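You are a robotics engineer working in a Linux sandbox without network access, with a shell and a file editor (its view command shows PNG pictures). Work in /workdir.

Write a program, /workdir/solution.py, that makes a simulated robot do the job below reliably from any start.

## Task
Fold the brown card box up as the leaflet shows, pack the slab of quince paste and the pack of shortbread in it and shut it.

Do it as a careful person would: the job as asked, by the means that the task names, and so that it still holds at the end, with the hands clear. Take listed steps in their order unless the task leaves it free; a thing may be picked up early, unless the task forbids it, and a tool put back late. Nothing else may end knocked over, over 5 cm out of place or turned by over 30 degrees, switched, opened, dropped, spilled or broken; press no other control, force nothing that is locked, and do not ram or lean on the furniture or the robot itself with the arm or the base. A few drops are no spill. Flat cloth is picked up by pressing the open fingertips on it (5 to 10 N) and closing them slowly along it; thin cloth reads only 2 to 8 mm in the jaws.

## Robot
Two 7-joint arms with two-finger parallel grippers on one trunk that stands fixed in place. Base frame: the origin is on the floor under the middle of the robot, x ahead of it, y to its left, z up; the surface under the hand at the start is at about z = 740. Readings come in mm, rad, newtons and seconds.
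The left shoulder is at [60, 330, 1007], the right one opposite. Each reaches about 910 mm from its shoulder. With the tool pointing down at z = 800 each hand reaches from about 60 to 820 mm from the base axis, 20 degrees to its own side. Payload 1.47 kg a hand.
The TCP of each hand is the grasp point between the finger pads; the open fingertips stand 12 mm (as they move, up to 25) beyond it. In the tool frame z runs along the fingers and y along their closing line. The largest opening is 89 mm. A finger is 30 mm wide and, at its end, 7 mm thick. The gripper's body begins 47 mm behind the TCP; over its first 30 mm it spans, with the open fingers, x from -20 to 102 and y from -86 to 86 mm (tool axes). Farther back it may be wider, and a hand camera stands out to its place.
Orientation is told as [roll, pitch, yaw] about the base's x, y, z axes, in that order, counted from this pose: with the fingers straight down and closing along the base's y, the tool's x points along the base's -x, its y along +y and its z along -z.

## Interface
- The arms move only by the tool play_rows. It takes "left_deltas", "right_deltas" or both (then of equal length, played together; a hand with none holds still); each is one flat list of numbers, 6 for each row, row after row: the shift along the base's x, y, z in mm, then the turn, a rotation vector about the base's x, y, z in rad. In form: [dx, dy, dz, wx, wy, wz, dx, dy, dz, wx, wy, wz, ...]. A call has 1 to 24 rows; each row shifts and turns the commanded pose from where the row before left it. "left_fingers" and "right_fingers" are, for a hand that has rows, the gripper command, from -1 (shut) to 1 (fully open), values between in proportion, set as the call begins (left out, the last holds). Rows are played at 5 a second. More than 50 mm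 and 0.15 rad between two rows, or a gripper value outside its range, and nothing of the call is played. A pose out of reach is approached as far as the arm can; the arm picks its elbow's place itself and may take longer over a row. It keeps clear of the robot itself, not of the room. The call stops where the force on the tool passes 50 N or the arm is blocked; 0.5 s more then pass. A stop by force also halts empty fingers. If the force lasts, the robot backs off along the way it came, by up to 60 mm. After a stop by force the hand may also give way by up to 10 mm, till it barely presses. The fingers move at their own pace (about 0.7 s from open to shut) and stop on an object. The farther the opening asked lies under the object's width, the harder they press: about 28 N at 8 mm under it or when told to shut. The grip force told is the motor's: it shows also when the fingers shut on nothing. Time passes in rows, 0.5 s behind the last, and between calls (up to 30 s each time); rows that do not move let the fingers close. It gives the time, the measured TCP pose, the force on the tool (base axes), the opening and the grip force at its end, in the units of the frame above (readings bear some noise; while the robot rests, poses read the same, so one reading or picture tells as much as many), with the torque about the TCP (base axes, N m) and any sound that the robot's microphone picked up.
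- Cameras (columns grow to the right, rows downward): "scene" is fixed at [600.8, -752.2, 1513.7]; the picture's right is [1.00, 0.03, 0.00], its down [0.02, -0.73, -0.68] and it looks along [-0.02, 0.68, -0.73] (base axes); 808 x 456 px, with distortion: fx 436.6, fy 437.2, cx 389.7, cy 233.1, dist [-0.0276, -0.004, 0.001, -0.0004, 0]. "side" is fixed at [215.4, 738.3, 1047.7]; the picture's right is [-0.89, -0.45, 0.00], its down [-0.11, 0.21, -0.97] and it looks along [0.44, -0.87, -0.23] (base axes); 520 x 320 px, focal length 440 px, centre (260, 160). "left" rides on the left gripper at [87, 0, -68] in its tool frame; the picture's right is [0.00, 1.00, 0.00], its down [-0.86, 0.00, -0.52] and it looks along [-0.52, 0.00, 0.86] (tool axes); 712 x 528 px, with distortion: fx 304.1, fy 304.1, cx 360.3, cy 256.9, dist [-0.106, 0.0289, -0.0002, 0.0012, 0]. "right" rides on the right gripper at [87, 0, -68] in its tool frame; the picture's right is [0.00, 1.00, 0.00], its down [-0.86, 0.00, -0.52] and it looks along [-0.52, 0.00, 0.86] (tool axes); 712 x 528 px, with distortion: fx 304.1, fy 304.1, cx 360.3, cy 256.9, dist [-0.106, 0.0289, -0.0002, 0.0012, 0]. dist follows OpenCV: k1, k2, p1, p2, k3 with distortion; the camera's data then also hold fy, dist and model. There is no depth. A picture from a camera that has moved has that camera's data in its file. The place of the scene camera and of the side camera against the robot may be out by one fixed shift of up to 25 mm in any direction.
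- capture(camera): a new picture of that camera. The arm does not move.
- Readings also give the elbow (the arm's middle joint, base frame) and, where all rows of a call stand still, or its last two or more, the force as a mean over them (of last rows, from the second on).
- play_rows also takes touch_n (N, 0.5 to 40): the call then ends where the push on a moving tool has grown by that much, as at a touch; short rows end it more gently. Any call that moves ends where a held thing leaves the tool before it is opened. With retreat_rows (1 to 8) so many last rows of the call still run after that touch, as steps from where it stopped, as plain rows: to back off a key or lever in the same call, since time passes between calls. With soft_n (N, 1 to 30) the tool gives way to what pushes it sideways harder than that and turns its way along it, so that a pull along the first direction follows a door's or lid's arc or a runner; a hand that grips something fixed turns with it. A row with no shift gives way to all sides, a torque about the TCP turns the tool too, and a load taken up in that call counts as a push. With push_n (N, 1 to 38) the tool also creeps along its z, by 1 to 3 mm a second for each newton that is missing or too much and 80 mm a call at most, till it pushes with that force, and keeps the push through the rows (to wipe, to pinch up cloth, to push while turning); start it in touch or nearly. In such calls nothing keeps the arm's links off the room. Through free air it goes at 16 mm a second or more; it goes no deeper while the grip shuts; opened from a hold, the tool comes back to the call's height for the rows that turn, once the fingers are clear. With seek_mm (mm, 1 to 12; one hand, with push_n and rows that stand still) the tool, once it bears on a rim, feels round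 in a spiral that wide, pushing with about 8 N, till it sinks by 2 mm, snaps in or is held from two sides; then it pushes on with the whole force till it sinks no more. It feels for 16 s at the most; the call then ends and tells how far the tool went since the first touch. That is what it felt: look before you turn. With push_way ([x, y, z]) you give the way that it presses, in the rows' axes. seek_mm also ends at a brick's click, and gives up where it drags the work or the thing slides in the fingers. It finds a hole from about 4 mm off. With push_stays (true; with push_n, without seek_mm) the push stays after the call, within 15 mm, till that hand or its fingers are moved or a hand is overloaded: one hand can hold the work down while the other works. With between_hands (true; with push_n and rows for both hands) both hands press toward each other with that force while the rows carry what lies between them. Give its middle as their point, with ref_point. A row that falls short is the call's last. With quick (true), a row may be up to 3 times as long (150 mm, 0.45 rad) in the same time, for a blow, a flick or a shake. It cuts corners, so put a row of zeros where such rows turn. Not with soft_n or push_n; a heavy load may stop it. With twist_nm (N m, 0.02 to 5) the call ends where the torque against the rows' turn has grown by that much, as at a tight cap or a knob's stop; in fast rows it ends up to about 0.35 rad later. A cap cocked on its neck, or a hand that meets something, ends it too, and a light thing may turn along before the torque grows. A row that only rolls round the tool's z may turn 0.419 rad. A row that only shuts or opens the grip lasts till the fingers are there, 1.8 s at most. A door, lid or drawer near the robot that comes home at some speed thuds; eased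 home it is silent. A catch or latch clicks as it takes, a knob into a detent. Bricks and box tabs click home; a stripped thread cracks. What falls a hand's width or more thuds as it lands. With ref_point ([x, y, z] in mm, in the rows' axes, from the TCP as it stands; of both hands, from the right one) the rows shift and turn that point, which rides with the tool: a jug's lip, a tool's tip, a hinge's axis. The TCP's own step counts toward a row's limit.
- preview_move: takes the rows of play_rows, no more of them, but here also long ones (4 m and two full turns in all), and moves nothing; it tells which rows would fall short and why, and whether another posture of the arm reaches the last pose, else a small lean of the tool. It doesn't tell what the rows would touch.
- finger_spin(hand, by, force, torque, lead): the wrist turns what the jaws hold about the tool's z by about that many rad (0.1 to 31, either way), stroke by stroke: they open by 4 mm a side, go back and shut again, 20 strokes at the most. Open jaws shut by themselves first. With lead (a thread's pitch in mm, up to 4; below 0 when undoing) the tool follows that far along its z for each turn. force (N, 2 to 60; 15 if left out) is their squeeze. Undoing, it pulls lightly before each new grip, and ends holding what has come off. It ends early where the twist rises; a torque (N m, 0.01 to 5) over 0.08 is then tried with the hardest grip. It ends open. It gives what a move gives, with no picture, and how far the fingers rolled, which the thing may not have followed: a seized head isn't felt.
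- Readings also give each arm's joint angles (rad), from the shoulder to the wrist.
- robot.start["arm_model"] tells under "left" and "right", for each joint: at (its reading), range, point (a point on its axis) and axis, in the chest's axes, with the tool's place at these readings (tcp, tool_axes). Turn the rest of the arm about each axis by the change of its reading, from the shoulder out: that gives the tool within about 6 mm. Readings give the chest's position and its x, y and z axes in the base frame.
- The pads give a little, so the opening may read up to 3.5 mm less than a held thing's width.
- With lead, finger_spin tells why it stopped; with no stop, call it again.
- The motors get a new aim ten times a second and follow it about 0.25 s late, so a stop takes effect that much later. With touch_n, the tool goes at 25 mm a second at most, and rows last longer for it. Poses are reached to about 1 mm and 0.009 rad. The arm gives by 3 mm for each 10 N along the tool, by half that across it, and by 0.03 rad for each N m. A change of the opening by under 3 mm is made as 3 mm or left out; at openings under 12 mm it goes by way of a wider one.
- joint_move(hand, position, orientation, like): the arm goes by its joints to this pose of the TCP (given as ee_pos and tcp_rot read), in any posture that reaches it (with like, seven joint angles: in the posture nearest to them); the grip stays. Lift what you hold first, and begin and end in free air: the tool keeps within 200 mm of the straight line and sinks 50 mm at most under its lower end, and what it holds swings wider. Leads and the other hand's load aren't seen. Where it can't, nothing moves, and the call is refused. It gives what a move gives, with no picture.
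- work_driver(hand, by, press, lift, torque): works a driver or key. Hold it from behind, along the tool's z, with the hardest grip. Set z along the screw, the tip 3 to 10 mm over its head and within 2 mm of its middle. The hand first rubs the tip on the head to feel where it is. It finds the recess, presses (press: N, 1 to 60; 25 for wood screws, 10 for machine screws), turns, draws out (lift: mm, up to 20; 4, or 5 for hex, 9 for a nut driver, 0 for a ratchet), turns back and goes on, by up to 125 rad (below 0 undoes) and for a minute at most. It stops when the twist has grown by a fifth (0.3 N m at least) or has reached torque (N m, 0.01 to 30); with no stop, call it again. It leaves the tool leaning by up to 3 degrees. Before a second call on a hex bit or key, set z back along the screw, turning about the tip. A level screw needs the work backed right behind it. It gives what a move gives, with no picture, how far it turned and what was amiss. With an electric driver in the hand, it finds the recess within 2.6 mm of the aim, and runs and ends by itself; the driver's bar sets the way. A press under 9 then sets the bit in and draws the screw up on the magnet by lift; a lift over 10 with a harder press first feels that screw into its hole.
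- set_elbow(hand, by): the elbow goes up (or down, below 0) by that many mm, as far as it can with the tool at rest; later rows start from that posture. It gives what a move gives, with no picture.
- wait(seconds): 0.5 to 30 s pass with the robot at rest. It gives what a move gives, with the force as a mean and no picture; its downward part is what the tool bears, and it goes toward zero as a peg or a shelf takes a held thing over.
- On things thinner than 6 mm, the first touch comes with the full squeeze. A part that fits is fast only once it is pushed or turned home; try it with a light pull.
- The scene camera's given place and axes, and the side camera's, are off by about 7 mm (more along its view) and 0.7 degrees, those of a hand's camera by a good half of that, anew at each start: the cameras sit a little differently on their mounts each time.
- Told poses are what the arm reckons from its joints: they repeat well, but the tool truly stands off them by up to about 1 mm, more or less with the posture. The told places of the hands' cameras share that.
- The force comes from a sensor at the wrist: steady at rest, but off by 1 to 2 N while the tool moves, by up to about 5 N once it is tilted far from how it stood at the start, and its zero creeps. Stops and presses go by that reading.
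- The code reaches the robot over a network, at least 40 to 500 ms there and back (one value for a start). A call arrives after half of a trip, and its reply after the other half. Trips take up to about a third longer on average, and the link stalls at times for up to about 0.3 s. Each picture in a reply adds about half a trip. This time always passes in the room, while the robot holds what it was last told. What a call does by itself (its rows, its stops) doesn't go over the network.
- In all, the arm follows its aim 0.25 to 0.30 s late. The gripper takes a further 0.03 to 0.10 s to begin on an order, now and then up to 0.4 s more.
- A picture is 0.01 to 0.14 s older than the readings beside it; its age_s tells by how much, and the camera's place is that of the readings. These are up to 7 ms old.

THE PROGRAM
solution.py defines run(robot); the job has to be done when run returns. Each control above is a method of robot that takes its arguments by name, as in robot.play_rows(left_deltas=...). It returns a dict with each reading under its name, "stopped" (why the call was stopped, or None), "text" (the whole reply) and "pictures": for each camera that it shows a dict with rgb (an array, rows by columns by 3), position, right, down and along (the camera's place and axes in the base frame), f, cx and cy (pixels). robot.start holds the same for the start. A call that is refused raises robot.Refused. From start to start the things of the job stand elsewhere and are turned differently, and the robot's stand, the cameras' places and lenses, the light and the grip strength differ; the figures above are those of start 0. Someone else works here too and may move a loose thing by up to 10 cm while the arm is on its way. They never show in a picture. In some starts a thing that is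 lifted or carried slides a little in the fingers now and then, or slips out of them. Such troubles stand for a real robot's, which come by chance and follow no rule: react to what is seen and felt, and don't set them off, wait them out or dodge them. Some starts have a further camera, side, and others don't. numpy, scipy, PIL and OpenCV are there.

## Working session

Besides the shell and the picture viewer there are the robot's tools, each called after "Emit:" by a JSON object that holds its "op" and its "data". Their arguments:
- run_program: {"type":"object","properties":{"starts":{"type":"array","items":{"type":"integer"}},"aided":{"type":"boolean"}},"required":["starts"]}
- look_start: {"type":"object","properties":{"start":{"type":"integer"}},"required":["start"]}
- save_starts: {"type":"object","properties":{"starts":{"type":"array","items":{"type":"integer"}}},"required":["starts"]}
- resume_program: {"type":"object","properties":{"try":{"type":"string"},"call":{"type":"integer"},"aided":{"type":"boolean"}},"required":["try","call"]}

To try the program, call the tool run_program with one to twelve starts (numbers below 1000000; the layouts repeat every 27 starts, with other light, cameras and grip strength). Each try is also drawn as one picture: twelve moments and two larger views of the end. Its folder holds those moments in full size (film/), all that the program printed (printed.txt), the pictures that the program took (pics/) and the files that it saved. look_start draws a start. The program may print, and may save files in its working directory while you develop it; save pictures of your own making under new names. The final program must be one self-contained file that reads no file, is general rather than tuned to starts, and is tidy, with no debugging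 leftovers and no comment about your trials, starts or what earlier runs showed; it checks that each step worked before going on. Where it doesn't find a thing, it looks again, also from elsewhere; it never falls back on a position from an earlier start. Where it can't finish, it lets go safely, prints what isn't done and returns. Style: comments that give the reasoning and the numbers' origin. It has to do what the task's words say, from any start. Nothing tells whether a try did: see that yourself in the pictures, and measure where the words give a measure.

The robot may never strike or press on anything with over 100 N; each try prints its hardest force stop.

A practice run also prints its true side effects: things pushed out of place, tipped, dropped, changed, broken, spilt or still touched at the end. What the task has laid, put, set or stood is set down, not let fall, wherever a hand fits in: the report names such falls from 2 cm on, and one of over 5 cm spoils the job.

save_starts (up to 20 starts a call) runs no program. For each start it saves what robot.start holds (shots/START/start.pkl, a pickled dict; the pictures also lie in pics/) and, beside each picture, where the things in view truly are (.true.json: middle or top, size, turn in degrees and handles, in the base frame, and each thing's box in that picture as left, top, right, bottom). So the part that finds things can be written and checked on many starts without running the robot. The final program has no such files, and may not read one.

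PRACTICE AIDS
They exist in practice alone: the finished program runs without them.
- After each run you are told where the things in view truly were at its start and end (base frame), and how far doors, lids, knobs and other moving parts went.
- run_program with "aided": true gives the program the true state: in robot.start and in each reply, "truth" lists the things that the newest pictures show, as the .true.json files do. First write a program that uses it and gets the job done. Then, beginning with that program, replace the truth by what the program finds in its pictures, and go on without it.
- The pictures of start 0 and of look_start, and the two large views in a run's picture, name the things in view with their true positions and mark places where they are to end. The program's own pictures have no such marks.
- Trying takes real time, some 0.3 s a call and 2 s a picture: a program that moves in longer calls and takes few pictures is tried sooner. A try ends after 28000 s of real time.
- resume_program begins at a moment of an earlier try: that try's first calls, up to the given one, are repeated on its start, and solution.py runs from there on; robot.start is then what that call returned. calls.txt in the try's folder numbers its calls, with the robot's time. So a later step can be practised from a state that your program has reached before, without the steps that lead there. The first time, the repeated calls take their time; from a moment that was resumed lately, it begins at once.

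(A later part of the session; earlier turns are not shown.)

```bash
            for arm in spots:
                arm.tare()
                arm.touch(at(arm, -4))
                arm.load(8 * UP, rows=4)
            self.survey_near()
            start = self.box.place.copy()
            count = int(max(np.linalg.norm(error[:2]) / 6, abs(error[2]) / 1.5)) + 2
            places = np.linspace(start, self.work_place(), count)
            self.rig.play({arm: [arm.aim + at(arm, 0, place) - at(arm, 0, start) for place in places] for arm in spots},
                          push_n=8.0, push_way=[0.0, 0.0, -1.0])
            for arm in spots:
                arm.let_off(40 * UP)
            self.rig.play({arm: arm.path(shifted(arm.aim, 120 * UP), self.outlook(arm), step=40) for arm in spots},
                          dict.fromkeys(spots, OPEN))
            self.survey()
        raise Failed('the blank could not be slid to the work place')

    def calibrate(self):
        """Look at the blank from three sides with each hand; that shows how the cameras sit."""
        for arm, other, views in ((self.lid_arm, self.front_arm, ((0, 90, 150, -90), (-10, 150, 200, 0), (0, 150, 120, 90))),
                                  (self.front_arm, self.lid_arm, ((0, -20, 120, 90), (-10, -30, 200, 0), (0, -30, 130, -90)))):
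            self.park(other)
            for u, v, z, spin in views:
                arm.travel(self.box.pose((u, v, z), spin), 150, width=OPEN)
                self.look(arm, 'calib')

    def park(self, arm, spin=0.0):
        arm.travel(self.box.pose((-20, 450 if arm is self.lid_arm else -310, 200), spin), 170)

    # --- holding --------------------------------------------------------------------------------

    def hold(self, arm, v, lean, width=40.0, force=HOLD, level=None):
        """Press the card down at (0, v), leaning along v, away from where the other hand works."""
        if level is None:
            level = CARD + FINGER_WIDE / 2 * abs(polar(lean)[1])    # a leaning finger stands on its corner
        def at(height):
            return self.box.pose((0, v, level + height), 90 * np.sign(lean), (0, lean), width)
        arm.travel(at(90), 130, width=width)
        self.look(arm, 'prehold')
        arm.move(at(8), step=15)
        if not arm.touch(at(-8), 3.0):
            raise Failed('the box was not under the holding hand')
        arm.load(force * UP, push_stays=True)

    def brace(self, holder, reaction):
        """Set the sideways force on the holding hand, so that a push does not shift the blank."""
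        for _ in range(2):
            error = (holder.force() - reaction) * (1, 1, 0)
            if np.linalg.norm(error) < 2.5:
                break
            aim = shifted(holder.aim, holder.compliance() @ error)
            holder.move(*[aim] * 4, push_n=HOLD, push_way=[0.0, 0.0, -1.0], push_stays=True)

    # --- folding --------------------------------------------------------------------------------

    def meet_edge(self, arm, crease, length):
        """Set the outer pad down beside a flat panel and bring it up to the panel's edge."""
        arm.move(crease.pad(length + 7, 30), crease.pad(length + 7, 5), step=15, width=OPEN)
        arm.touch(crease.pad(length + 7, -2), step=1)
        arm.push(-crease.outwards(), 4)

    def prise(self, arm, holder, crease, length, force, angle):
        """No finger gets under flat card: press a pad against its edge and lift it by friction."""
        out = crease.outwards()
        arm.travel(crease.pad(length + 7, 90), 110, width=OPEN)
        self.brace(holder, -7 * out)
        for _ in range(4):
            self.look(arm, 'preprise')
            self.meet_edge(arm, crease, length)
            arm.load(force * out, rows=5)
            arc = [shifted(arm.aim, length * ((polar(a)[0] - 1) * out + polar(a)[1] * UP)) for a in np.linspace(0, angle, 19)[1:]]
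            arm.push(-out, force, arc)
            lifted = arm.force() @ out > 3
            arm.let_off(20 * out + (0 if lifted else 15) * UP)
            if lifted:
                self.brace(holder, -2 * out)
                self.look(arm, 'prised')
                return
            arm.move(crease.pad(length + 7, 90))
        raise Failed('a panel slipped off the pad each time')

    def fold_up(self, arm, holder, name, crease, length, over, radius, force):
        """Fold a flat panel up, and on to `over` degrees, from where it springs back to 0.59 of that."""
        width, lean = 35.0, 12.0
        self.prise(arm, holder, crease, length, force, 40)

        def pad(distance, height):
            return crease.pad(distance, height, lean, width)

        def on_panel(angle):
            return crease.on_panel(angle, radius, lean * np.clip((over - angle) / (over - 90), 0, 1), width)

        arm.move(pad(length + 10, 45), pad(length + 10, 30), step=10, width=width)
        arm.move(pad(length + 8, 3), step=10)
        # The edge now stands clear of the table and rides up the pad, till the tip is behind the panel.
        arm.move(*[crease.on_panel(a, length - 2, lean, width, drop=9) for a in range(14, 47, 4)],
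                 pad(0.43 * length, 0.58 * length), pad(0.25 * length, radius - 2), on_panel(90), step=7)
        arm.move(*[on_panel(a) for a in np.linspace(90, over, 9)], step=7)
        arm.move(*[shifted(arm.aim, (on_panel(over) - arm.pose())[:3])] * 2)   # make up what the arm gives
        self.rig.wait(DWELL)
        arm.reckon_aim()
        arm.move(*[crease.on_panel(a, radius, 0, width) for a in np.linspace(over, 85, 7)],
                 crease.pad(20, radius, 0, width), step=8)
        arm.move(crease.pad(20, 110, 0, width), step=15)
        self.box.folds[name] = 0.59 * over
        self.look(arm, 'folded')

    def fold_sides(self):
        self.park(self.front_arm, -90)
        self.hold(self.lid_arm, 45, 25)
        for su in (1, -1):
            # Beyond 142 degrees the ears would be bent back by the panels that still lie flat.
            crease = Crease(self.box, (su * HALF, -45), (su, 0), -90)
            self.fold_up(self.front_arm, self.lid_arm, ('side', su), crease, WALL, 141, 42, 15)
        self.lid_arm.let_off(90 * UP)

    def fold_ear(self, su, sv, over):
        """Turn an ear with the nearly shut fingers as a fork: a push would only bend the side over."""
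        arm = self.front_arm

        def at(angle, height=28):
            along, across = 38 * polar(angle)
            return self.box.pose((su * (HALF - across), sv * (EAR_HINGE + along), height), su * sv * (angle - 90))

        arm.travel(at(0, 95), 95, width=45)
        self.look(arm, 'preear')
        arm.move(at(0), step=15)
        arm.move(at(0), width=9)
        arm.move(*[at(a) for a in np.linspace(0, over, 22)])
        self.rig.wait(DWELL)
        arm.move(*[at(a) for a in np.linspace(over, 85, 9)])
        arm.move(at(85), at(85), at(85, 95), step=20, width=25)
        self.box.folds['ear', su, sv] = 0.56 * over
        self.look(arm, 'ear')

    def fold_ears(self):
        self.hold(self.lid_arm, 235, 25, force=25)
        for su, sv, over in ((-1, -1, 150), (1, -1, 150), (1, 1, 156), (-1, 1, 156)):
            self.fold_ear(su, sv, over)
        self.park(self.front_arm)
        self.lid_arm.let_off(90 * UP)

    def raise_front(self, crease):
        """Stand the front wall up, with the wall top and the inner wall in line above it."""
        arm, length = self.front_arm, INNER_END - HALF
        self.prise(arm, self.lid_arm, Crease(self.box, (0, -146), (0, -1), 0), INNER_END - 146, 11, 50)
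        # The edge has sprung back only part way, so a second stroke has the pad well below it.
        self.meet_edge(arm, crease, length)
        start, out = arm.aim, crease.outwards()
        arm.move(*[shifted(start, z * UP - out * (length - np.sqrt((length - min(4, z / 10)) ** 2 - (z + 4) ** 2)))
                   for z in range(4, 65, 4)])
        arm.move(crease.pad(65, 75), crease.pad(40, 80), step=8)
        arm.move(crease.pad(3, 85, 0, 30), step=8, width=30)

    def crease_wall_top(self, crease):
        """Crease the wall top by pulling the front wall out from under the fork that holds the inner wall.

        A crease softens once it gives, so of the two close ones only the first to give takes the
        fold. If that is the inner wall's, the wall cannot be rolled far enough for the tabs.
        """
        arm, width = self.front_arm, 16.0
        arm.move(crease.pad(8, 85, 0, width), crease.pad(8, 48, 0, width), step=8, width=width)
        arm.move(*[crease.on_panel(a, 47, -25 * (85 - a) / 70, width, -1) for a in np.linspace(85, 15, 20)])
        self.rig.wait(10)
        arm.move(crease.pad(40, 40, 0, width, -1), step=5)
        arm.move(arm.aim, width=60)
        arm.move(crease.pad(40, 120, 0, width, -1), step=10)
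        self.box.folds.update(front=35.0, top=44.0)
        self.look(arm, 'walltop')

    def tuck_inner_wall(self, crease):
        """The inner finger rolls the inner wall over and down; the jaws then shut on the double wall."""
        arm, width = self.front_arm, 42.0

        def behind(front, top, lean, gap=0.0):
            distance, height = WALL * polar(front) + 36 * polar(front + top) + (CARD / 2 + gap) * polar(front + top - 90)
            return crease.pad(distance, height + CARD / 2, lean, width, -1)

        arm.move(shifted(behind(35, 45, 40, 25), 60 * UP), width=width)
        arm.move(behind(35, 45, 40, 25), behind(35, 45, 40), step=10)
        arm.move(behind(60, 52, 40), behind(88, 60, 36), step=5)
        arm.move(behind(89, 75, 28), behind(90, 90, 20), step=3)
        arm.move(crease.pad(2, 44, 8, width), crease.pad(2, 36, 0, width), crease.pad(2, 7, 0, width), step=2, swing=2.3)
        for width in (30, 22, 16, 10, 0):
            arm.move(*[crease.pad(2, 7, 0, max(width, 10))] * 4, width=width)
        arm.move(*[crease.pad(2, 8, 0, 10)] * 4, width=30)
        arm.move(crease.pad(2, 100, 0, 10))
        self.box.folds.update(front=90.0, top=72.0, inner=107.0)
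        self.look(arm, 'tucked')

    def press_tabs_home(self):
        arm = self.front_arm
        arm.move(self.box.pose((0, -81, RIM + 12), 0), width=0)
        arm.tare()
        arm.touch(self.box.pose((0, -81, RIM - 8), 0), 3.0)
        for force in (12, 20):
            if self.rig.heard.count('click') < 2:
                arm.load(force * UP, rows=8)
        arm.let_off(60 * UP)
        return self.rig.heard.count('click') >= 2

    def fold_front(self):
        self.hold(self.lid_arm, 50, 28, width=0)
        crease = Crease(self.box, (0, -HALF), (0, -1), 0)
        self.rig.heard = ''
        self.raise_front(crease)
        self.crease_wall_top(crease)
        self.tuck_inner_wall(crease)
        if not self.press_tabs_home():
            raise Failed('the tabs of the inner wall did not click into their slots')
        self.box.folds.update({name: 89.0 for name in PANELS if name[0] in ('side', 'ear')}, top=80.0, inner=99.0)
        self.look(self.front_arm, 'tray')
        self.park(self.front_arm, -90)
        self.lid_arm.let_off(110 * UP)

    def fold_wings_and_flap(self):
        """Crease them while the table still backs the lid.

        The wings must stand square by themselves to pass inside the side walls. The flap is left
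        springy, for only its push on the inner wall keeps the lid down.
        """
        self.park(self.lid_arm, 90)
        self.hold(self.front_arm, 165, -25)
        for su in (1, -1):
            crease = Crease(self.box, (su * LID_HALF, 255), (su, 0), 90)
            self.fold_up(self.lid_arm, self.front_arm, ('wing', su), crease, WING, 155, 34, 17)
        crease = Crease(self.box, (0, LID_END), (0, 1), 0)
        self.fold_up(self.lid_arm, self.front_arm, 'flap', crease, FLAP, 108, 37, 17)
        self.park(self.lid_arm)
        self.front_arm.let_off(120 * UP)

    def hold_front_wall(self):
        self.hold(self.front_arm, -HALF - CARD / 2, -30, force=20, level=RIM)

    def raise_back_wall(self):
        """Lift the lid by its flap. The pull keeps the lid's own crease straight, so the back wall's gives."""
        arm, flap = self.lid_arm, self.box.folds['flap']
        self.hold_front_wall()

        def at(angle, back=0.0):
            # The hand lags the flap a little, which spares the wrist and steadies the lid's crease.
            slope = 0.8 * angle + flap
            v, z = (HALF, CARD / 2) + (WALL + LID + min(1, angle / 10)) * polar(angle) + (18 + back) * polar(slope)
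            return self.box.pose((0, v, z), 0, (0, 90 - slope))

        arm.travel(at(0, 80), 130, width=36)
        self.look(arm, 'prepinch')
        arm.move(at(0), step=12)
        arm.move(at(0), width=0)
        arm.move(*[at(a) for a in np.linspace(0, 70, 25)[1:]])
        self.rig.wait(3)
        arm.move(*[at(a) for a in np.linspace(70, 28, 9)[1:]])
        arm.move(at(28), width=40)
        arm.move(at(28, 80))
        self.box.folds.update(back=23.0, flap=57.0)
        self.look(arm, 'backwall')
        self.park(arm)
        self.front_arm.let_off(90 * UP)
        self.park(self.front_arm)

    # --- packing --------------------------------------------------------------------------------

    def approach(self, arm, slab, pose_at, heights):
        """Come down over a slab in stages and look at each; False if it is no longer there."""
        for height in heights:
            arm.move(pose_at(height), step=20)
            before = slab.place.copy()
            if not self.look_at_slab(arm, slab) or np.linalg.norm((slab.place - before)[:2]) > 20:
                arm.move(shifted(arm.aim, 80 * UP))
                return False
        arm.tare()
        return True

    def grasp(self, arm, slab):
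        """Take a slab across its width; False if it was not where it had been seen."""
        def at(height):
            return hand_pose(slab.point(height), spin + wrapped(slab.place[2] - spin, 180), width=SLAB[1])

        spin = wrapped(slab.place[2], 180)
        arm.travel(at(110), 190, width=78)
        if not self.approach(arm, slab, at, (90, 32)):
            return False
        arm.move(at(26), step=8)
        if not arm.touch(at(4), 3.0, step=4):
            arm.move(at(4), width=SLAB[1] - 9)
            if abs(arm.read('width') - SLAB[1]) < 5:
                return True
        arm.move(arm.aim, width=78)
        arm.move(shifted(arm.aim, 100 * UP))
        return False

    def carry_in(self, arm, slab, v_down, v_end):
        """Carry a slab into the tray and set it down; False if it slipped out on the way."""
        def at(v, height):
            return self.box.pose((0, v, CARD + 4 + height), 0, width=SLAB[1])

        height = 165 if arm is self.lid_arm else 75     # over the raised lid, or over the front wall
        lifted = np.r_[arm.aim[:2], TABLE + 7 + height, arm.aim[3:]]
        for poses, step in (([shifted(arm.aim, 12 * UP)], 4), ([lifted, at(v_down, height), at(v_down, 70)], 20)):
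            if arm.attempt(*poses, step=step, carrying=True) or arm.read('width') < SLAB[1] - 5:
                return False
        self.look(arm, 'inhand')
        arm.tare()
        arm.attempt(at(v_down, 4), step=5, touch_n=4.0, carrying=True)
        arm.attempt(shifted(arm.aim, (v_end - v_down) * self.box.axes()[:, 1]), step=4, carrying=True)
        arm.touch(at(v_end, -4), step=1.5)
        arm.move(arm.aim, width=SLAB[1] + 7)
        arm.move(shifted(arm.aim, 100 * UP), step=20)
        self.look(arm, 'placed')
        return True

    def pack(self, slab, v_down, v_end):
        for _ in range(6):
            arm = self.nearer_arm(slab)
            out = slab.place[:2] - arm.shoulder
            if np.linalg.norm(out) > 700:
                self.slide_slab(arm, slab, arm.shoulder + 660 * unit(out))
            elif self.grasp(arm, slab) and self.carry_in(arm, slab, v_down, v_end):
                self.park(arm)
                return
            arm.travel(self.outlook(arm), 200, width=OPEN)
            self.survey([arm])
        raise Failed(f'the {slab.name} is not packed')

    def pack_goods(self):
        # The hand's links keep the first slab 20 mm from the front; the second nudges it on.
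        self.pack(self.goods[0], -18, -19)
        self.pack(self.goods[1], 48, 38)

    # --- shutting -------------------------------------------------------------------------------

    def on_lid(self, gape, along, off=CARD / 2):
        """(v, z) of a place on the lid when it is `gape` degrees from shut and the back wall stands."""
        return (HALF, WALL + CARD / 2) + along * polar(180 - gape) + off * polar(90 - gape)

    def shut_lid(self):
        """The lid hand swings the lid over and backs the back wall; the other hand tucks the flap in."""
        arm, other = self.lid_arm, self.front_arm

        def pusher(point, lean=30.0):
            return self.box.pose((0, *point), 0, (0, lean), OPEN, (0, -OPEN / 2 - FINGER_THICK))

        def behind_lid(angle, radius):
            return pusher((HALF, CARD / 2) + radius * polar(angle) + CARD / 2 * polar(angle - 90))

        def closing(gape):
            # Low down, the hand turns with the lid and its rear finger stands just behind the back wall.
            lean = min(30, gape + 8)
            low = ((OPEN + FINGER_THICK) * polar(lean)[0] - 3) / polar(min(gape, 22))[0]
            return pusher(self.on_lid(gape, np.interp(gape, (45, 80), (low, 131))), lean)

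        def guide(point):
            return self.box.pose((0, *point), -90, (0, -30), 40, (0, FINGER_WIDE / 2))

        def on_flap(fold):
            return guide(self.on_lid(22, LID, 0) + 32 * polar(158 + fold) + CARD / 2 * polar(68 + fold))

        self.hold_front_wall()
        arm.travel(pusher((350, 200)), 200, width=OPEN)
        self.look(arm, 'preshut')
        arm.move(pusher((335, 55)), step=20)
        arm.move(pusher((275, 55)), *[behind_lid(*at) for at in ((35, 198), (50, 193), (60, 190), (75, 188), (90, 186))], step=11)
        arm.move(*[closing(gape) for gape in np.arange(85, 32, -2.5)])
        other.let_off(self.box.axes() @ (0, -45, 80))
        arm.move(*[closing(gape) for gape in range(32, 21, -2)])
        other.move(on_flap(30), step=10)
        other.move(*[on_flap(fold) for fold in np.linspace(30, 105, 16)])
        gapes = np.linspace(21, 12, 10)
        self.rig.play({arm: [closing(gape) for gape in gapes],
                       other: [guide((-70.5, np.interp(gape, (17, 22), (71, 85)))) for gape in gapes]})
        other.move(guide((-85, 75)), guide((-130, 130)), step=6)
        arm.move(*[closing(gape) for gape in range(11, -2, -1)])
        self.rig.wait(5)
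        arm.move(shifted(arm.aim, self.box.axes() @ (0, 6, 12)), step=2)
        arm.move(shifted(arm.aim, self.box.axes() @ (0, 40, 120)))
        self.box.folds.update(back=88.0, lid=93.0, flap=87.0)
        self.look(arm, 'shut')
        self.look(other, 'shut')
        self.park(other)
        self.park(arm)

    def steps(self):
        return [self.find_all, self.place_blank, self.calibrate, self.fold_sides, self.fold_ears, self.fold_front,
                self.fold_wings_and_flap, self.raise_back_wall, self.pack_goods, self.shut_lid]


E
cat > dev.py <<'E'
# ---- development only
import json,sys,traceback
LOG=open('log.txt','w'); META=open('meta.jsonl','w')
def log(*a): print(*a,file=LOG,flush=True)
I=lambda a,d=0:' '.join(f'{x:.{d}f}' for x in a)
def tname(name,m):
    if isinstance(name,str): return {'base':'','front':'front wall','top':'wall top','inner':'inner wall','back':'back wall','lid':'lid','flap':'lid flap'}[name]
    lr='right' if name[1]*m>0 else 'left'
    return lr+{'side':' side','wing':' lid wing','ear':(' back ear' if name[-1]>0 else ' front ear')}[name[0]]
def short(n): return n[:2].upper() if isinstance(n,str) else n[0][0].upper()+'nf'[n[1]>0]+('FB'[n[2]>0] if len(n)>2 else '')
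class Truth:
    def __init__(s): s.T={}; s.fresh=set(); s.box=Box(); s.first=True
    def note(s,r):
        t=r.get('truth')
        if not t: return
        t={x['name'].replace('brown card box','').strip():x for x in (t['things'] if isinstance(t,dict) else t)}
        s.T.update(t); s.fresh=set(t)
        if '' not in t: return
        c=vec(*t['']['centre'][:2])
        if s.first:
            k=[k for k in('back wall','lid','front wall','left back ear','right back ear') if k in t]
            if not k: return
            s.box.mirror=float(np.sign((t[k[0]]['pivot'][1]-c[1])*(-1 if k[0]=='front wall' else 1))); s.first=False
        m=s.box.mirror
        for n in PANELS:
            if n!='base' and tname(n,m) in t: s.box.folds[n]=t[tname(n,m)]['now']
        fr=s.box.frames(); P=[0j]; Q=[complex(*c)]
        for n,(par,at,out,ol) in PANELS.items():
            if n!='base' and tname(n,m) in t and (par=='base' or abs(s.box.folds['back'])<1 and abs(s.box.folds['lid'])<1 and n in('lid','flap')):
                p=fr[par][0]@at+fr[par][1]; P.append(complex(p[0],m*p[1])); Q.append(complex(*t[tname(n,m)]['pivot'][:2]))
        P,Q=np.array(P),np.array(Q); y0=wrapped(t['']['yaw'],90) if abs(wrapped(t['']['yaw'],90))<35 or len(P)<2 else None
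        z=((Q-Q.mean())*np.conj(P-P.mean())).sum()
        if y0 is not None: z+=1e4*np.exp(1j*np.radians(y0))
        o=Q.mean()-P.mean()*z/abs(z); s.box.place=vec(o.real,o.imag,np.degrees(np.angle(z)))
    def line(s):
        return f"| {I(s.box.place)} t{s.T['']['tilt']} "+' '.join(f"{short(n)}{'=' if tname(n,s.box.mirror) in s.fresh else '?'}{a:.0f}" for n,a in s.box.folds.items() if abs(a)>2.4) if '' in s.T else ''
TR=Truth()
class DevRig(Rig):
    n=0; job=None; prev=''
    def call(s,control,**a):
        r=super().call(control,**a); s.n+=1; TR.note(r)
        if control=='capture':
            print(json.dumps(dict(n=s.n,cam=a['camera'],tag=s.tag,place=TR.box.place.tolist(),mirror=TR.box.mirror,folds=list(TR.box.folds.values()),T={k:v for k,v in TR.T.items() if k in TR.fresh and 'moves' not in v},
                est=s.job.box.place.tolist(),estfolds=list(s.job.box.folds.values()),arms={x.name:[x.pose().tolist(),float(x.read('width'))] for x in(s.left,s.right)})),file=META,flush=True)
            return r
        f=sys._getframe(1); who=[]
        while f and len(who)<1:
            if isinstance(f.f_locals.get('self'),Job): who.append(f'{f.f_code.co_name}:{f.f_lineno}')
            f=f.f_back
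        b=s.job.box; B=b.axes(); out=[]
        for x in(s.left,s.right):
            F=x.force()@B; h='H' if x is s.job.lid_arm else 'F' if x is s.job.front_arm else x.name[0]
            if x.name+'_deltas' in a or a.get('hand')==x.name: out.append(f"{h}({I((x.pose()[:3]-b.world((0,0,0)))@B)}) f({I(F)}) w{x.read('width'):.0f}")
            elif np.linalg.norm(F)>1.5: out.append(f"{h}f({I(F)})")
        extra=[l[:130] for l in r['text'].split('\n') if not re.match(r'(time|chest|truth|stop|(left|right)(_| joints allow))',l)]
        st=r['stopped']; t=TR.line(); t,s.prev=('' if t==s.prev else t),t
        log(s.n,*who,*out,*extra,'' if not st else 'TOUCH' if 'as was asked' in st else 'LEFT' if 'held thing left' in st else 'STOP '+st[:120],t)
        return r
    tag=''
Rig=DevRig
class Aided(Job):
    def truth_box(s):
        s.box.place=TR.box.place.copy(); s.box.mirror=TR.box.mirror
    def truth_slab(s,slab):
        if slab.name in TR.fresh:
            t=TR.T[slab.name]; slab.place=vec(*t['centre'][:2],t['yaw']); slab.floor=round(t['centre'][2]-748.5); return True
    def survey(s,arms=None):
        P=[]
        for arm in arms or (s.rig.left,s.rig.right):
            s.rig.tag='survey'; P.append(s.eyes.take(arm)); s.truth_box()
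            for g in s.goods: s.truth_slab(g)
        if not arms:
            s.bare=s.eyes.bare_table(P)
            if s.edge is None: s.edge=s.eyes.table_edge(s.bare)
        log('   survey',s.edge,I(s.box.place),s.box.mirror,*[g.place for g in s.goods])
    def survey_near(s): s.truth_box()
    def look(s,arm,tag):
        s.rig.tag=tag; s.eyes.take(arm); s.truth_box(); t=TR.line(); log('   look',tag,t); s.rig.prev=t
    def look_at_slab(s,arm,slab):
        s.rig.tag='slab'; s.eyes.take(arm); ok=s.truth_slab(slab); log('   slab',slab.name,ok,slab.place); return ok
def run(robot):
    TR.note(robot.start); job=Aided(robot); job.rig.job=job
    try:
        for step in job.steps():
            log('==',step.__name__,job.rig.n,f"{job.rig.reply['time']:.0f}s"); step()
        log('DONE',TR.line(),[(TR.T[g.name]['centre'],TR.T[g.name]['yaw']) for g in job.goods])
    except Exception as e:
        log('FAILED',traceback.format_exc()[-500:] if not isinstance(e,Failed) else e)
E
echo 'cat p1.py p2.py p3.py p4.py dev.py > solution.py; python3 -m py_compile solution.py' > mk.sh; sh mk.sh; python3 -c "
import pickle,numpy as np,sys,os
os.chdir('/tmp'); sys.path.insert(0,'/workdir'); import solution as S
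class R: start=pickle.load(open('/workdir/shots/17/start.pkl','rb'))
g=S.Rig(R); print(g.left.aim,g.right.aim,g.left.shoulder,g.right.shoulder); print(g.right.compliance().round(2)); print(S.tip_setback(89),S.tip_setback(0),S.tip_setback(18))
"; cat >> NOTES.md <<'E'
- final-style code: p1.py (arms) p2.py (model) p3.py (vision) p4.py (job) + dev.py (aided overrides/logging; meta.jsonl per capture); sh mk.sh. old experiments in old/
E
```

```text
[ 453.2          94.          969.2        -179.88540844   -0.
   -0.        ] [ 4.10250000e+02 -2.15600100e+02  1.02070005e+03  1.79885408e+02
 -1.14591330e-01  2.29182965e-04] [ 60. 330.] [  60. -330.]
[[ 0.39 -0.06  0.13]
 [-0.06  0.47  0.08]
 [ 0.13  0.08  0.56]]
12.691072377410066 0.44136013499785776 -0.29999999999999716
```

Emit:
{"op": "run_program", "data": {"starts": [14,2], "aided": true}}

```text
start 14: the program ran to its end; ended at 12 s after 4 calls; force stops 0; side effects: none; picture: runs/039_start14/film.png
truly, at the start (base frame, mm): brown card box middle [652.0, 77.0, 741.0], turned 159.0 degrees; slab of quince paste middle [681.0, -362.0, 748.0], turned 16.0 degrees; brown card box inside top [651.0, 75.0, 743.0], turned 159.0 degrees; pack of shortbread middle [558.0, 351.0, 748.0], turned 162.0 degrees; brown card box right front ear middle [585.0, 222.0, 741.0], turned to -0.0 degrees (shut 90.0, open 0.0); brown card box right side middle [545.0, 117.0, 741.0], turned to -0.0 degrees (shut 90.0, open 0.0); brown card box front wall middle [692.0, 184.0, 741.0], turned to -0.0 degrees (shut 90.0, open 0.0); brown card box wall top middle [703.0, 213.0, 741.0], turned to -0.0 degrees (shut 90.0, open 0.0); brown card box inner wall middle [714.0, 241.0, 741.0], turned to -0.0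 degrees (shut 90.0, open 0.0); brown card box right back ear middle [505.0, 12.0, 741.0], turned to 0.0 degrees (shut 90.0, open 0.0); brown card box right lid wing middle [475.0, -99.0, 741.0], turned to 0.0 degrees (shut 90.0, open 0.0); brown card box left front ear middle [798.0, 142.0, 741.0], turned to -0.0 degrees (shut 90.0, open 0.0); brown card box back wall middle [611.0, -30.0, 741.0], turned to -0.0 degrees (shut 90.0, open 0.0); brown card box left side middle [758.0, 36.0, 741.0], turned to -0.0 degrees (shut 90.0, open 0.0); brown card box lid middle [573.0, -132.0, 741.0], turned to 0.0 degrees (shut 90.0, open 0.0); brown card box lid flap middle [536.0, -230.0, 741.0], turned to 0.0 degrees (shut 90.0, open 0.0)
truly, at the end (base frame, mm): brown card box middle [652.0, 77.0, 741.0], turned 159.0 degrees; slab of quince paste middle [681.0, -362.0, 748.0], turned 16.0 degrees; brown card box inside top [651.0, 75.0, 743.0], turned 159.0 degrees; pack of shortbread middle [558.0, 351.0, 748.0], turned 162.0 degrees; brown card box lid flap middle [536.0, -230.0, 741.0], turned to 0.0 degrees (shut 90.0, open 0.0); brown card box right front ear middle [585.0, 222.0, 741.0], turned to -0.0 degrees (shut 90.0, open 0.0); brown card box lid middle [573.0, -132.0, 741.0], turned to 0.0 degrees (shut 90.0, open 0.0); brown card box right side middle [545.0, 117.0, 741.0], turned to -0.0 degrees (shut 90.0, open 0.0); brown card box right lid wing middle [475.0, -99.0, 741.0], turned to 0.0 degrees (shut 90.0, open 0.0); brown card box left lid wing middle [668.0, -172.0, 741.0], turned to 0.0 degrees (shut 90.0, open 0.0); brown card box front wall middle [692.0, 184.0, 741.0], turned to -0.0 degrees (shut 90.0, open 0.0); brown card box wall top middle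 [703.0, 213.0, 741.0], turned to -0.0 degrees (shut 90.0, open 0.0); brown card box inner wall middle [714.0, 241.0, 741.0], turned to -0.0 degrees (shut 90.0, open 0.0)
truly, parts that move: brown card box right front ear turns from 90 (shut) to 0 (open) degrees: -0 at the start, -0 to -0 on the way, -0 at the end; brown card box right side turns from 90 (shut) to 0 (open) degrees: -0 at the start, -0 to -0 on the way, -0 at the end; brown card box front wall turns from 90 (shut) to 0 (open) degrees: -0 at the start, -0 to -0 on the way, -0 at the end; brown card box wall top turns from 90 (shut) to 0 (open) degrees: -0 at the start, -0 to -0 on the way, -0 at the end; brown card box inner wall turns from 90 (shut) to 0 (open) degrees: -0 at the start, -0 to -0 on the way, -0 at the end; brown card box right back ear turns from 90 (shut) to 0 (open) degrees: 0 at the start, 0 to 0 on the way, 0 at the end; brown card box right lid wing turns from 90 (shut) to 0 (open) degrees: 0 at the start, 0 to 0 on the way, 0 at the end; brown card box left front ear turns from 90 (shut) to 0 (open) degrees: -0 at the start, -0 to -0 on the way, -0 at the end

start 2: the program ran to its end; ended at 13 s after 4 calls; force stops 0; side effects: none; picture: runs/039_start2/film.png
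truly, at the start (base frame, mm): brown card box middle [645.0, 9.0, 741.0], turned 34.0 degrees; slab of quince paste middle [696.0, -336.0, 748.0], turned -7.0 degrees; brown card box inside top [644.0, 10.0, 743.0], turned 34.0 degrees; pack of shortbread middle [682.0, 365.0, 748.0], turned 0.0 degrees
truly, at the end (base frame, mm): brown card box middle [645.0, 9.0, 741.0], turned 34.0 degrees; slab of quince paste middle [696.0, -336.0, 748.0], turned -7.0 degrees; brown card box inside top [644.0, 10.0, 743.0], turned 34.0 degrees; pack of shortbread middle [682.0, 365.0, 748.0], turned 0.0 degrees; brown card box lid flap middle [464.0, 281.0, 741.0], turned to -0.0 degrees (shut 90.0, open 0.0); brown card box lid middle [521.0, 195.0, 741.0], turned to 0.0 degrees (shut 90.0, open 0.0); brown card box right lid wing middle [606.0, 255.0, 741.0], turned to 0.0 degrees (shut 90.0, open 0.0); brown card box left lid wing middle [433.0, 140.0, 741.0], turned to 0.0 degrees (shut 90.0, open 0.0); brown card box left front ear middle [613.0, -148.0, 741.0], turned to -0.0 degrees (shut 90.0, open 0.0); brown card box back wall middle [582.0, 104.0, 741.0], turned to -0.0 degrees (shut 90.0, open 0.0); brown card box right back ear middle [678.0, 166.0, 741.0], turned to 0.0 degrees (shut 90.0, open 0.0); brown card box left side middle [550.0, -55.0, 741.0], turned to -0.0 degrees (shut 90.0, open 0.0); brown card box left back ear middle [488.0, 39.0, 741.0], turned to 0.0 degrees (shut 90.0, open 0.0)
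truly, parts that move: brown card box lid flap turns from 90 (shut) to 0 (open) degrees: -0 at the start, -0 to -0 on the way, -0 at the end; brown card box lid turns from 90 (shut) to 0 (open) degrees: 0 at the start, 0 to 0 on the way, 0 at the end; brown card box left lid wing turns from 90 (shut) to 0 (open) degrees: 0 at the start, 0 to 0 on the way, 0 at the end; brown card box right lid wing turns from 90 (shut) to 0 (open) degrees: 0 at the start, 0 to 0 on the way, 0 at the end; brown card box back wall turns from 90 (shut) to 0 (open) degrees: -0 at the start, -0 to -0 on the way, -0 at the end; brown card box right back ear turns from 90 (shut) to 0 (open) degrees: 0 at the start, 0 to 0 on the way, 0 at the end; brown card box left back ear turns from 90 (shut) to 0 (open) degrees: 0 at the start, 0 to 0 on the way, 0 at the end; brown card box left front ear turns from 90 (shut) to 0 (open) degrees: -0 at the start, -0 to -0 on the way, -0 at the end
```

```bash
cd /workdir; for d in $(ls -d runs/* | tail -2); do echo $d; grep "==\|survey\|FAILED\|DONE\|STOP\|reach" $d/log.txt | cut -c1-200 | head -40; tail -3 $d/log.txt | cut -c1-200; done
```

```text
runs/039_start14
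== find_all 0 0s
FAILED META,flush=True)
                    ~~~~~~~~~~~~~~^^^^^^^^^^^^^^^^^^^^^^
KeyError: 'left_tcp_rot'

runs/039_start2
== find_all 0 0s
FAILED META,flush=True)
                    ~~~~~~~~~~~~~~^^^^^^^^^^^^^^^^^^^^^^
KeyError: 'left_tcp_rot'
```

```bash
cd /workdir && wc -l p1.py p2.py p3.py p4.py dev.py && cat p1.py
```

```text
  246 p1.py
  101 p2.py
   65 p3.py
  495 p4.py
   88 dev.py
  995 total
"""Fold the brown card box, pack the quince paste and the shortbread, shut the lid.

The flat blank is first slid to a place where both arms reach all of it. One hand then holds it
down while the other folds. The hand cameras follow the box with a model of its panels.

Lengths are in mm, forces in N, angles in degrees. A pose is (x, y, z, spin, lean x, lean y): the
place of the shut fingertips, the hand's turn about its own axis (0: camera on the far side), and
a level vector that tells how far, and which way, the hand's body leans from upright.
"""
import re

import cv2
import numpy as np
from scipy.spatial.transform import Rotation

TABLE = 740.0                       # height of the table top, as given
UP = np.array([0.0, 0.0, 1.0])
SHUT_TIP = 25.0                     # the shut fingertips stand this far beyond the TCP
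OPEN = 89.0                         # largest opening
FINGER_WIDE, FINGER_THICK = 30.0, 7.0


class Failed(Exception):
    """A step could not be done; the message says which."""


def vec(*values):
    return np.array(values, float)


def unit(vector):
    return vector / np.linalg.norm(vector)


def polar(angle):
    return vec(np.cos(np.radians(angle)), np.sin(np.radians(angle)))


def turn(angle, axis=UP):
    return Rotation.from_rotvec(np.radians(angle) * np.asarray(axis, float)).as_matrix()


def leaning(lean):
    """Rotation that tips the upright towards the level vector `lean`, by that vector's length."""
    return turn(1.0, (-lean[1], lean[0], 0.0))


def tool_axes(pose):
    return leaning(pose[4:]) @ turn(pose[3]) @ np.diag([1.0, -1.0, -1.0])


def shifted(pose, shift):
    return pose + np.r_[shift, 0.0, 0.0, 0.0]


def wrapped(angle, period=360.0):
    return (angle + period / 2) % period - period / 2


def tip_setback(width):
    """How far the fingertips stand behind their shut place: each swings on a link 55 mm long."""
    return 54.7 - np.sqrt(55.0 ** 2 - (width / 2 - 9.0) ** 2)


def hand_pose(point, spin, lean=(0.0, 0.0), width=0.0, offset=(0.0, 0.0)):
    """Pose that puts the fingertips' middle, or the place `offset` beside it, at `point`."""
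    return np.r_[np.asarray(point, float) - leaning(lean) @ vec(*offset, tip_setback(width)), spin, lean]


# ------------------------------------------------------------------------------------------------
# The arms

class Rig:
    """The robot with its newest readings; plays paths of poses as rows."""

    def __init__(self, robot):
        self.robot = robot
        self.reply = robot.start
        self.heard = ''
        self.left, self.right = Arm(self, 'left'), Arm(self, 'right')

    def call(self, control, **arguments):
        self.reply = getattr(self.robot, control)(**arguments)
        self.heard += self.reply.get('heard') or ''
        return self.reply

    def wait(self, seconds):
        self.call('wait', seconds=seconds)

    def play(self, paths, widths=None, carrying=False, **options):
        """Play one list of poses for each arm. Returns None, or 'touch', 'slip' or 'blocked'."""
        count = max(len(path) for path in paths.values())
        paths = {arm: list(path) + [path[-1]] * (count - len(path)) for arm, path in paths.items()}
        for arm, width in (widths or {}).items():
            options[arm.name + '_fingers'] = float(np.clip(2 * width / OPEN - 1, -1, 1))
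        done = 0
        while done < count:
            rows = {arm.name + '_deltas': arm.rows(path[done:done + 24]) for arm, path in paths.items()}
            stopped = self.call('play_rows', **rows, **options)['stopped']
            for arm in paths:
                arm.catch_up(stopped or 'out of reach' in self.reply['text'])
            if not stopped:
                done += 24
            elif 'as was asked' in stopped:
                return 'touch'
            elif 'held thing left' not in stopped:
                return 'blocked'
            elif carrying:
                return 'slip'
            else:
                # Leaving card that the fingers only pressed on is told as a slip too: go on.
                row = re.search(r'row (\d+)', stopped)
                done += max(1, int(row.group(1)) - 1) if row else 1
                done = min(done, count - 1) if count > 1 else done
        return None


class Arm:
    """One arm. `aim` is the commanded pose, which under load is not where the hand stands."""

    def __init__(self, rig, name):
        self.rig, self.name = rig, name
        self.side = 1.0 if name == 'left' else -1.0
        self.model = rig.robot.start['arm_model'][name]
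        self.shoulder = vec(*self.model['point'][0][:2])
        self.zero = np.zeros(3)
        self.aim = np.zeros(6)
        self.aim = self.pose()

    def read(self, key):
        return np.array(self.rig.reply[f'{self.name}_{key}'], float)

    def force(self):
        return self.read('ft_force') - self.zero

    def tare(self):
        """In free air: take the force reading as zero, and the aim as reached."""
        self.zero = self.read('ft_force')
        self.aim = self.pose()

    def pose(self):
        axes = Rotation.from_euler('xyz', self.read('tcp_rot')).as_matrix() @ np.diag([-1.0, 1.0, -1.0])
        up = -axes[:, 2]
        lean = np.degrees(up[:2] / np.sinc(np.arccos(min(up[2], 1.0)) / np.pi))
        ahead = leaning(lean).T @ axes[:, 0]
        spin = self.aim[3] + wrapped(np.degrees(np.arctan2(ahead[1], ahead[0])) - self.aim[3])
        return np.r_[self.read('ee_pos') - SHUT_TIP * up, spin, lean]

    def compliance(self):
        """How far the fingertips give per newton, as a matrix: soft joints, and a soft hand."""
        axes, points, frame, origin = [], [], np.eye(3), np.zeros(3)
        changes = np.degrees(self.read('joint angles') - self.model['at'])
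        for axis, point, change in zip(self.model['axis'], self.model['point'], changes):
            axes.append(frame @ axis)
            points.append(frame @ point + origin)
            frame = turn(change, axes[-1]) @ frame
            origin = points[-1] - frame @ point
        along = tool_axes(self.aim)[:, 2]
        levers = np.cross(axes, frame @ self.model['tcp'] + origin + 20 * along - np.array(points))
        # Fitted to how the hand gives way when it pushes on the table; the outer joints are softer.
        joints = 0.82e-6 * vec(1, 1, 1.5, 1.5, 1.5, 1.9, 1.9)
        return (levers.T * joints) @ levers + 0.17 * np.eye(3) + 0.13 * np.outer(along, along)

    def rows(self, path):
        deltas = []
        for pose in path:
            before, after = tool_axes(self.aim), tool_axes(pose)
            deltas += list(pose[:3] - self.aim[:3] - SHUT_TIP * (after - before)[:, 2])
            deltas += list(Rotation.from_matrix(after @ before.T).as_rotvec())
            self.aim = np.array(pose, float)
        return [float(delta) for delta in deltas]

    def catch_up(self, stopped):
        """Rows are relative, so errors add up: in free air the measured pose corrects the aim."""
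        if stopped:
            self.aim = self.pose()
        elif np.linalg.norm(self.force()) < 1.5:
            self.aim = self.aim + 0.6 * (self.pose() - self.aim)

    def reckon_aim(self):
        """After a force-led push the aim lies beyond the hand by what the arm gives."""
        self.aim[:3] = self.pose()[:3] - self.compliance() @ self.force()

    def path(self, *poses, step=30.0, swing=7.0):
        """Straight lines through the poses, in rows of at most `step` mm and `swing` degrees."""
        rows, start = [], self.aim
        for pose in poses:
            change = pose - start
            count = int(max(1, np.ceil(np.linalg.norm(change[:3]) / step), np.ceil(np.linalg.norm(change[3:]) / swing)))
            rows += [start + change * (row + 1) / count for row in range(count)]
            start = pose
        return rows

    def attempt(self, *poses, step=30.0, swing=7.0, width=None, **options):
        widths = None if width is None else {self: width}
        return self.rig.play({self: self.path(*poses, step=step, swing=swing)}, widths, **options)

    def move(self, *poses, **options):
        if self.attempt(*poses, **options) == 'blocked':
            raise Failed(f'the {self.name} hand was blocked')

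    def touch(self, pose, force=2.0, step=2.0):
        """Go slowly towards the pose; True if the hand met something on the way."""
        return self.attempt(pose, step=step, touch_n=force) is not None

    def travel(self, pose, height, width=None):
        """Go to a pose by way of a safe height over the table."""
        over = [np.r_[p[:2], max(p[2], TABLE + height), p[3:]] for p in (self.aim, pose)]
        self.move(*over, pose, step=40, swing=8, width=width)
        self.tare()

    def push(self, way, force, poses=None, rows=5, **options):
        """Creep along `way` till the push is `force`, and keep it so through the poses."""
        self.move(*(poses or [self.aim] * rows), push_n=float(force), push_way=[float(x) for x in way], **options)
        self.reckon_aim()

    def load(self, reaction, rows=7, **options):
        """Build up a force on the hand; creeping the way the arm gives keeps side forces out."""
        way = -unit(self.compliance() @ reaction)
        self.push(way, -reaction @ way, rows=rows, **options)

    def let_off(self, shift):
        """Take the load off where the hand stands, so that it drags nothing along; then leave."""
        self.reckon_aim()
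        here = np.r_[self.pose()[:3], self.aim[3:]]
        self.move(*self.path(here, step=8), shifted(here, shift), step=15)
        self.tare()

    def lean_to_reach(self, point):
        """Upright, the hand reaches 725 mm from the shoulder; each degree of lean adds 4 mm."""
        out = np.asarray(point[:2]) - self.shoulder
        return -unit(out) * np.clip((np.linalg.norm(out) - 690) / 4, 0, 40)

    def unwind(self, pose):
        """Go by the joints into a posture with the elbow up and the wrist in mid range."""
        axes = tool_axes(pose)
        reply = self.rig.call(
            'joint_move', hand=self.name, position=[float(x) for x in pose[:3] - SHUT_TIP * axes[:, 2]],
            orientation=[float(x) for x in Rotation.from_matrix(axes @ np.diag([-1.0, 1.0, -1.0])).as_euler('xyz')],
            like=[0.0, 0.2, 0.3, 1.6, 0.0, 1.3, 0.1])
        self.aim = np.array(pose, float)
        self.tare()
        if reply['stopped']:
            raise Failed(f'the {self.name} arm was blocked')
```

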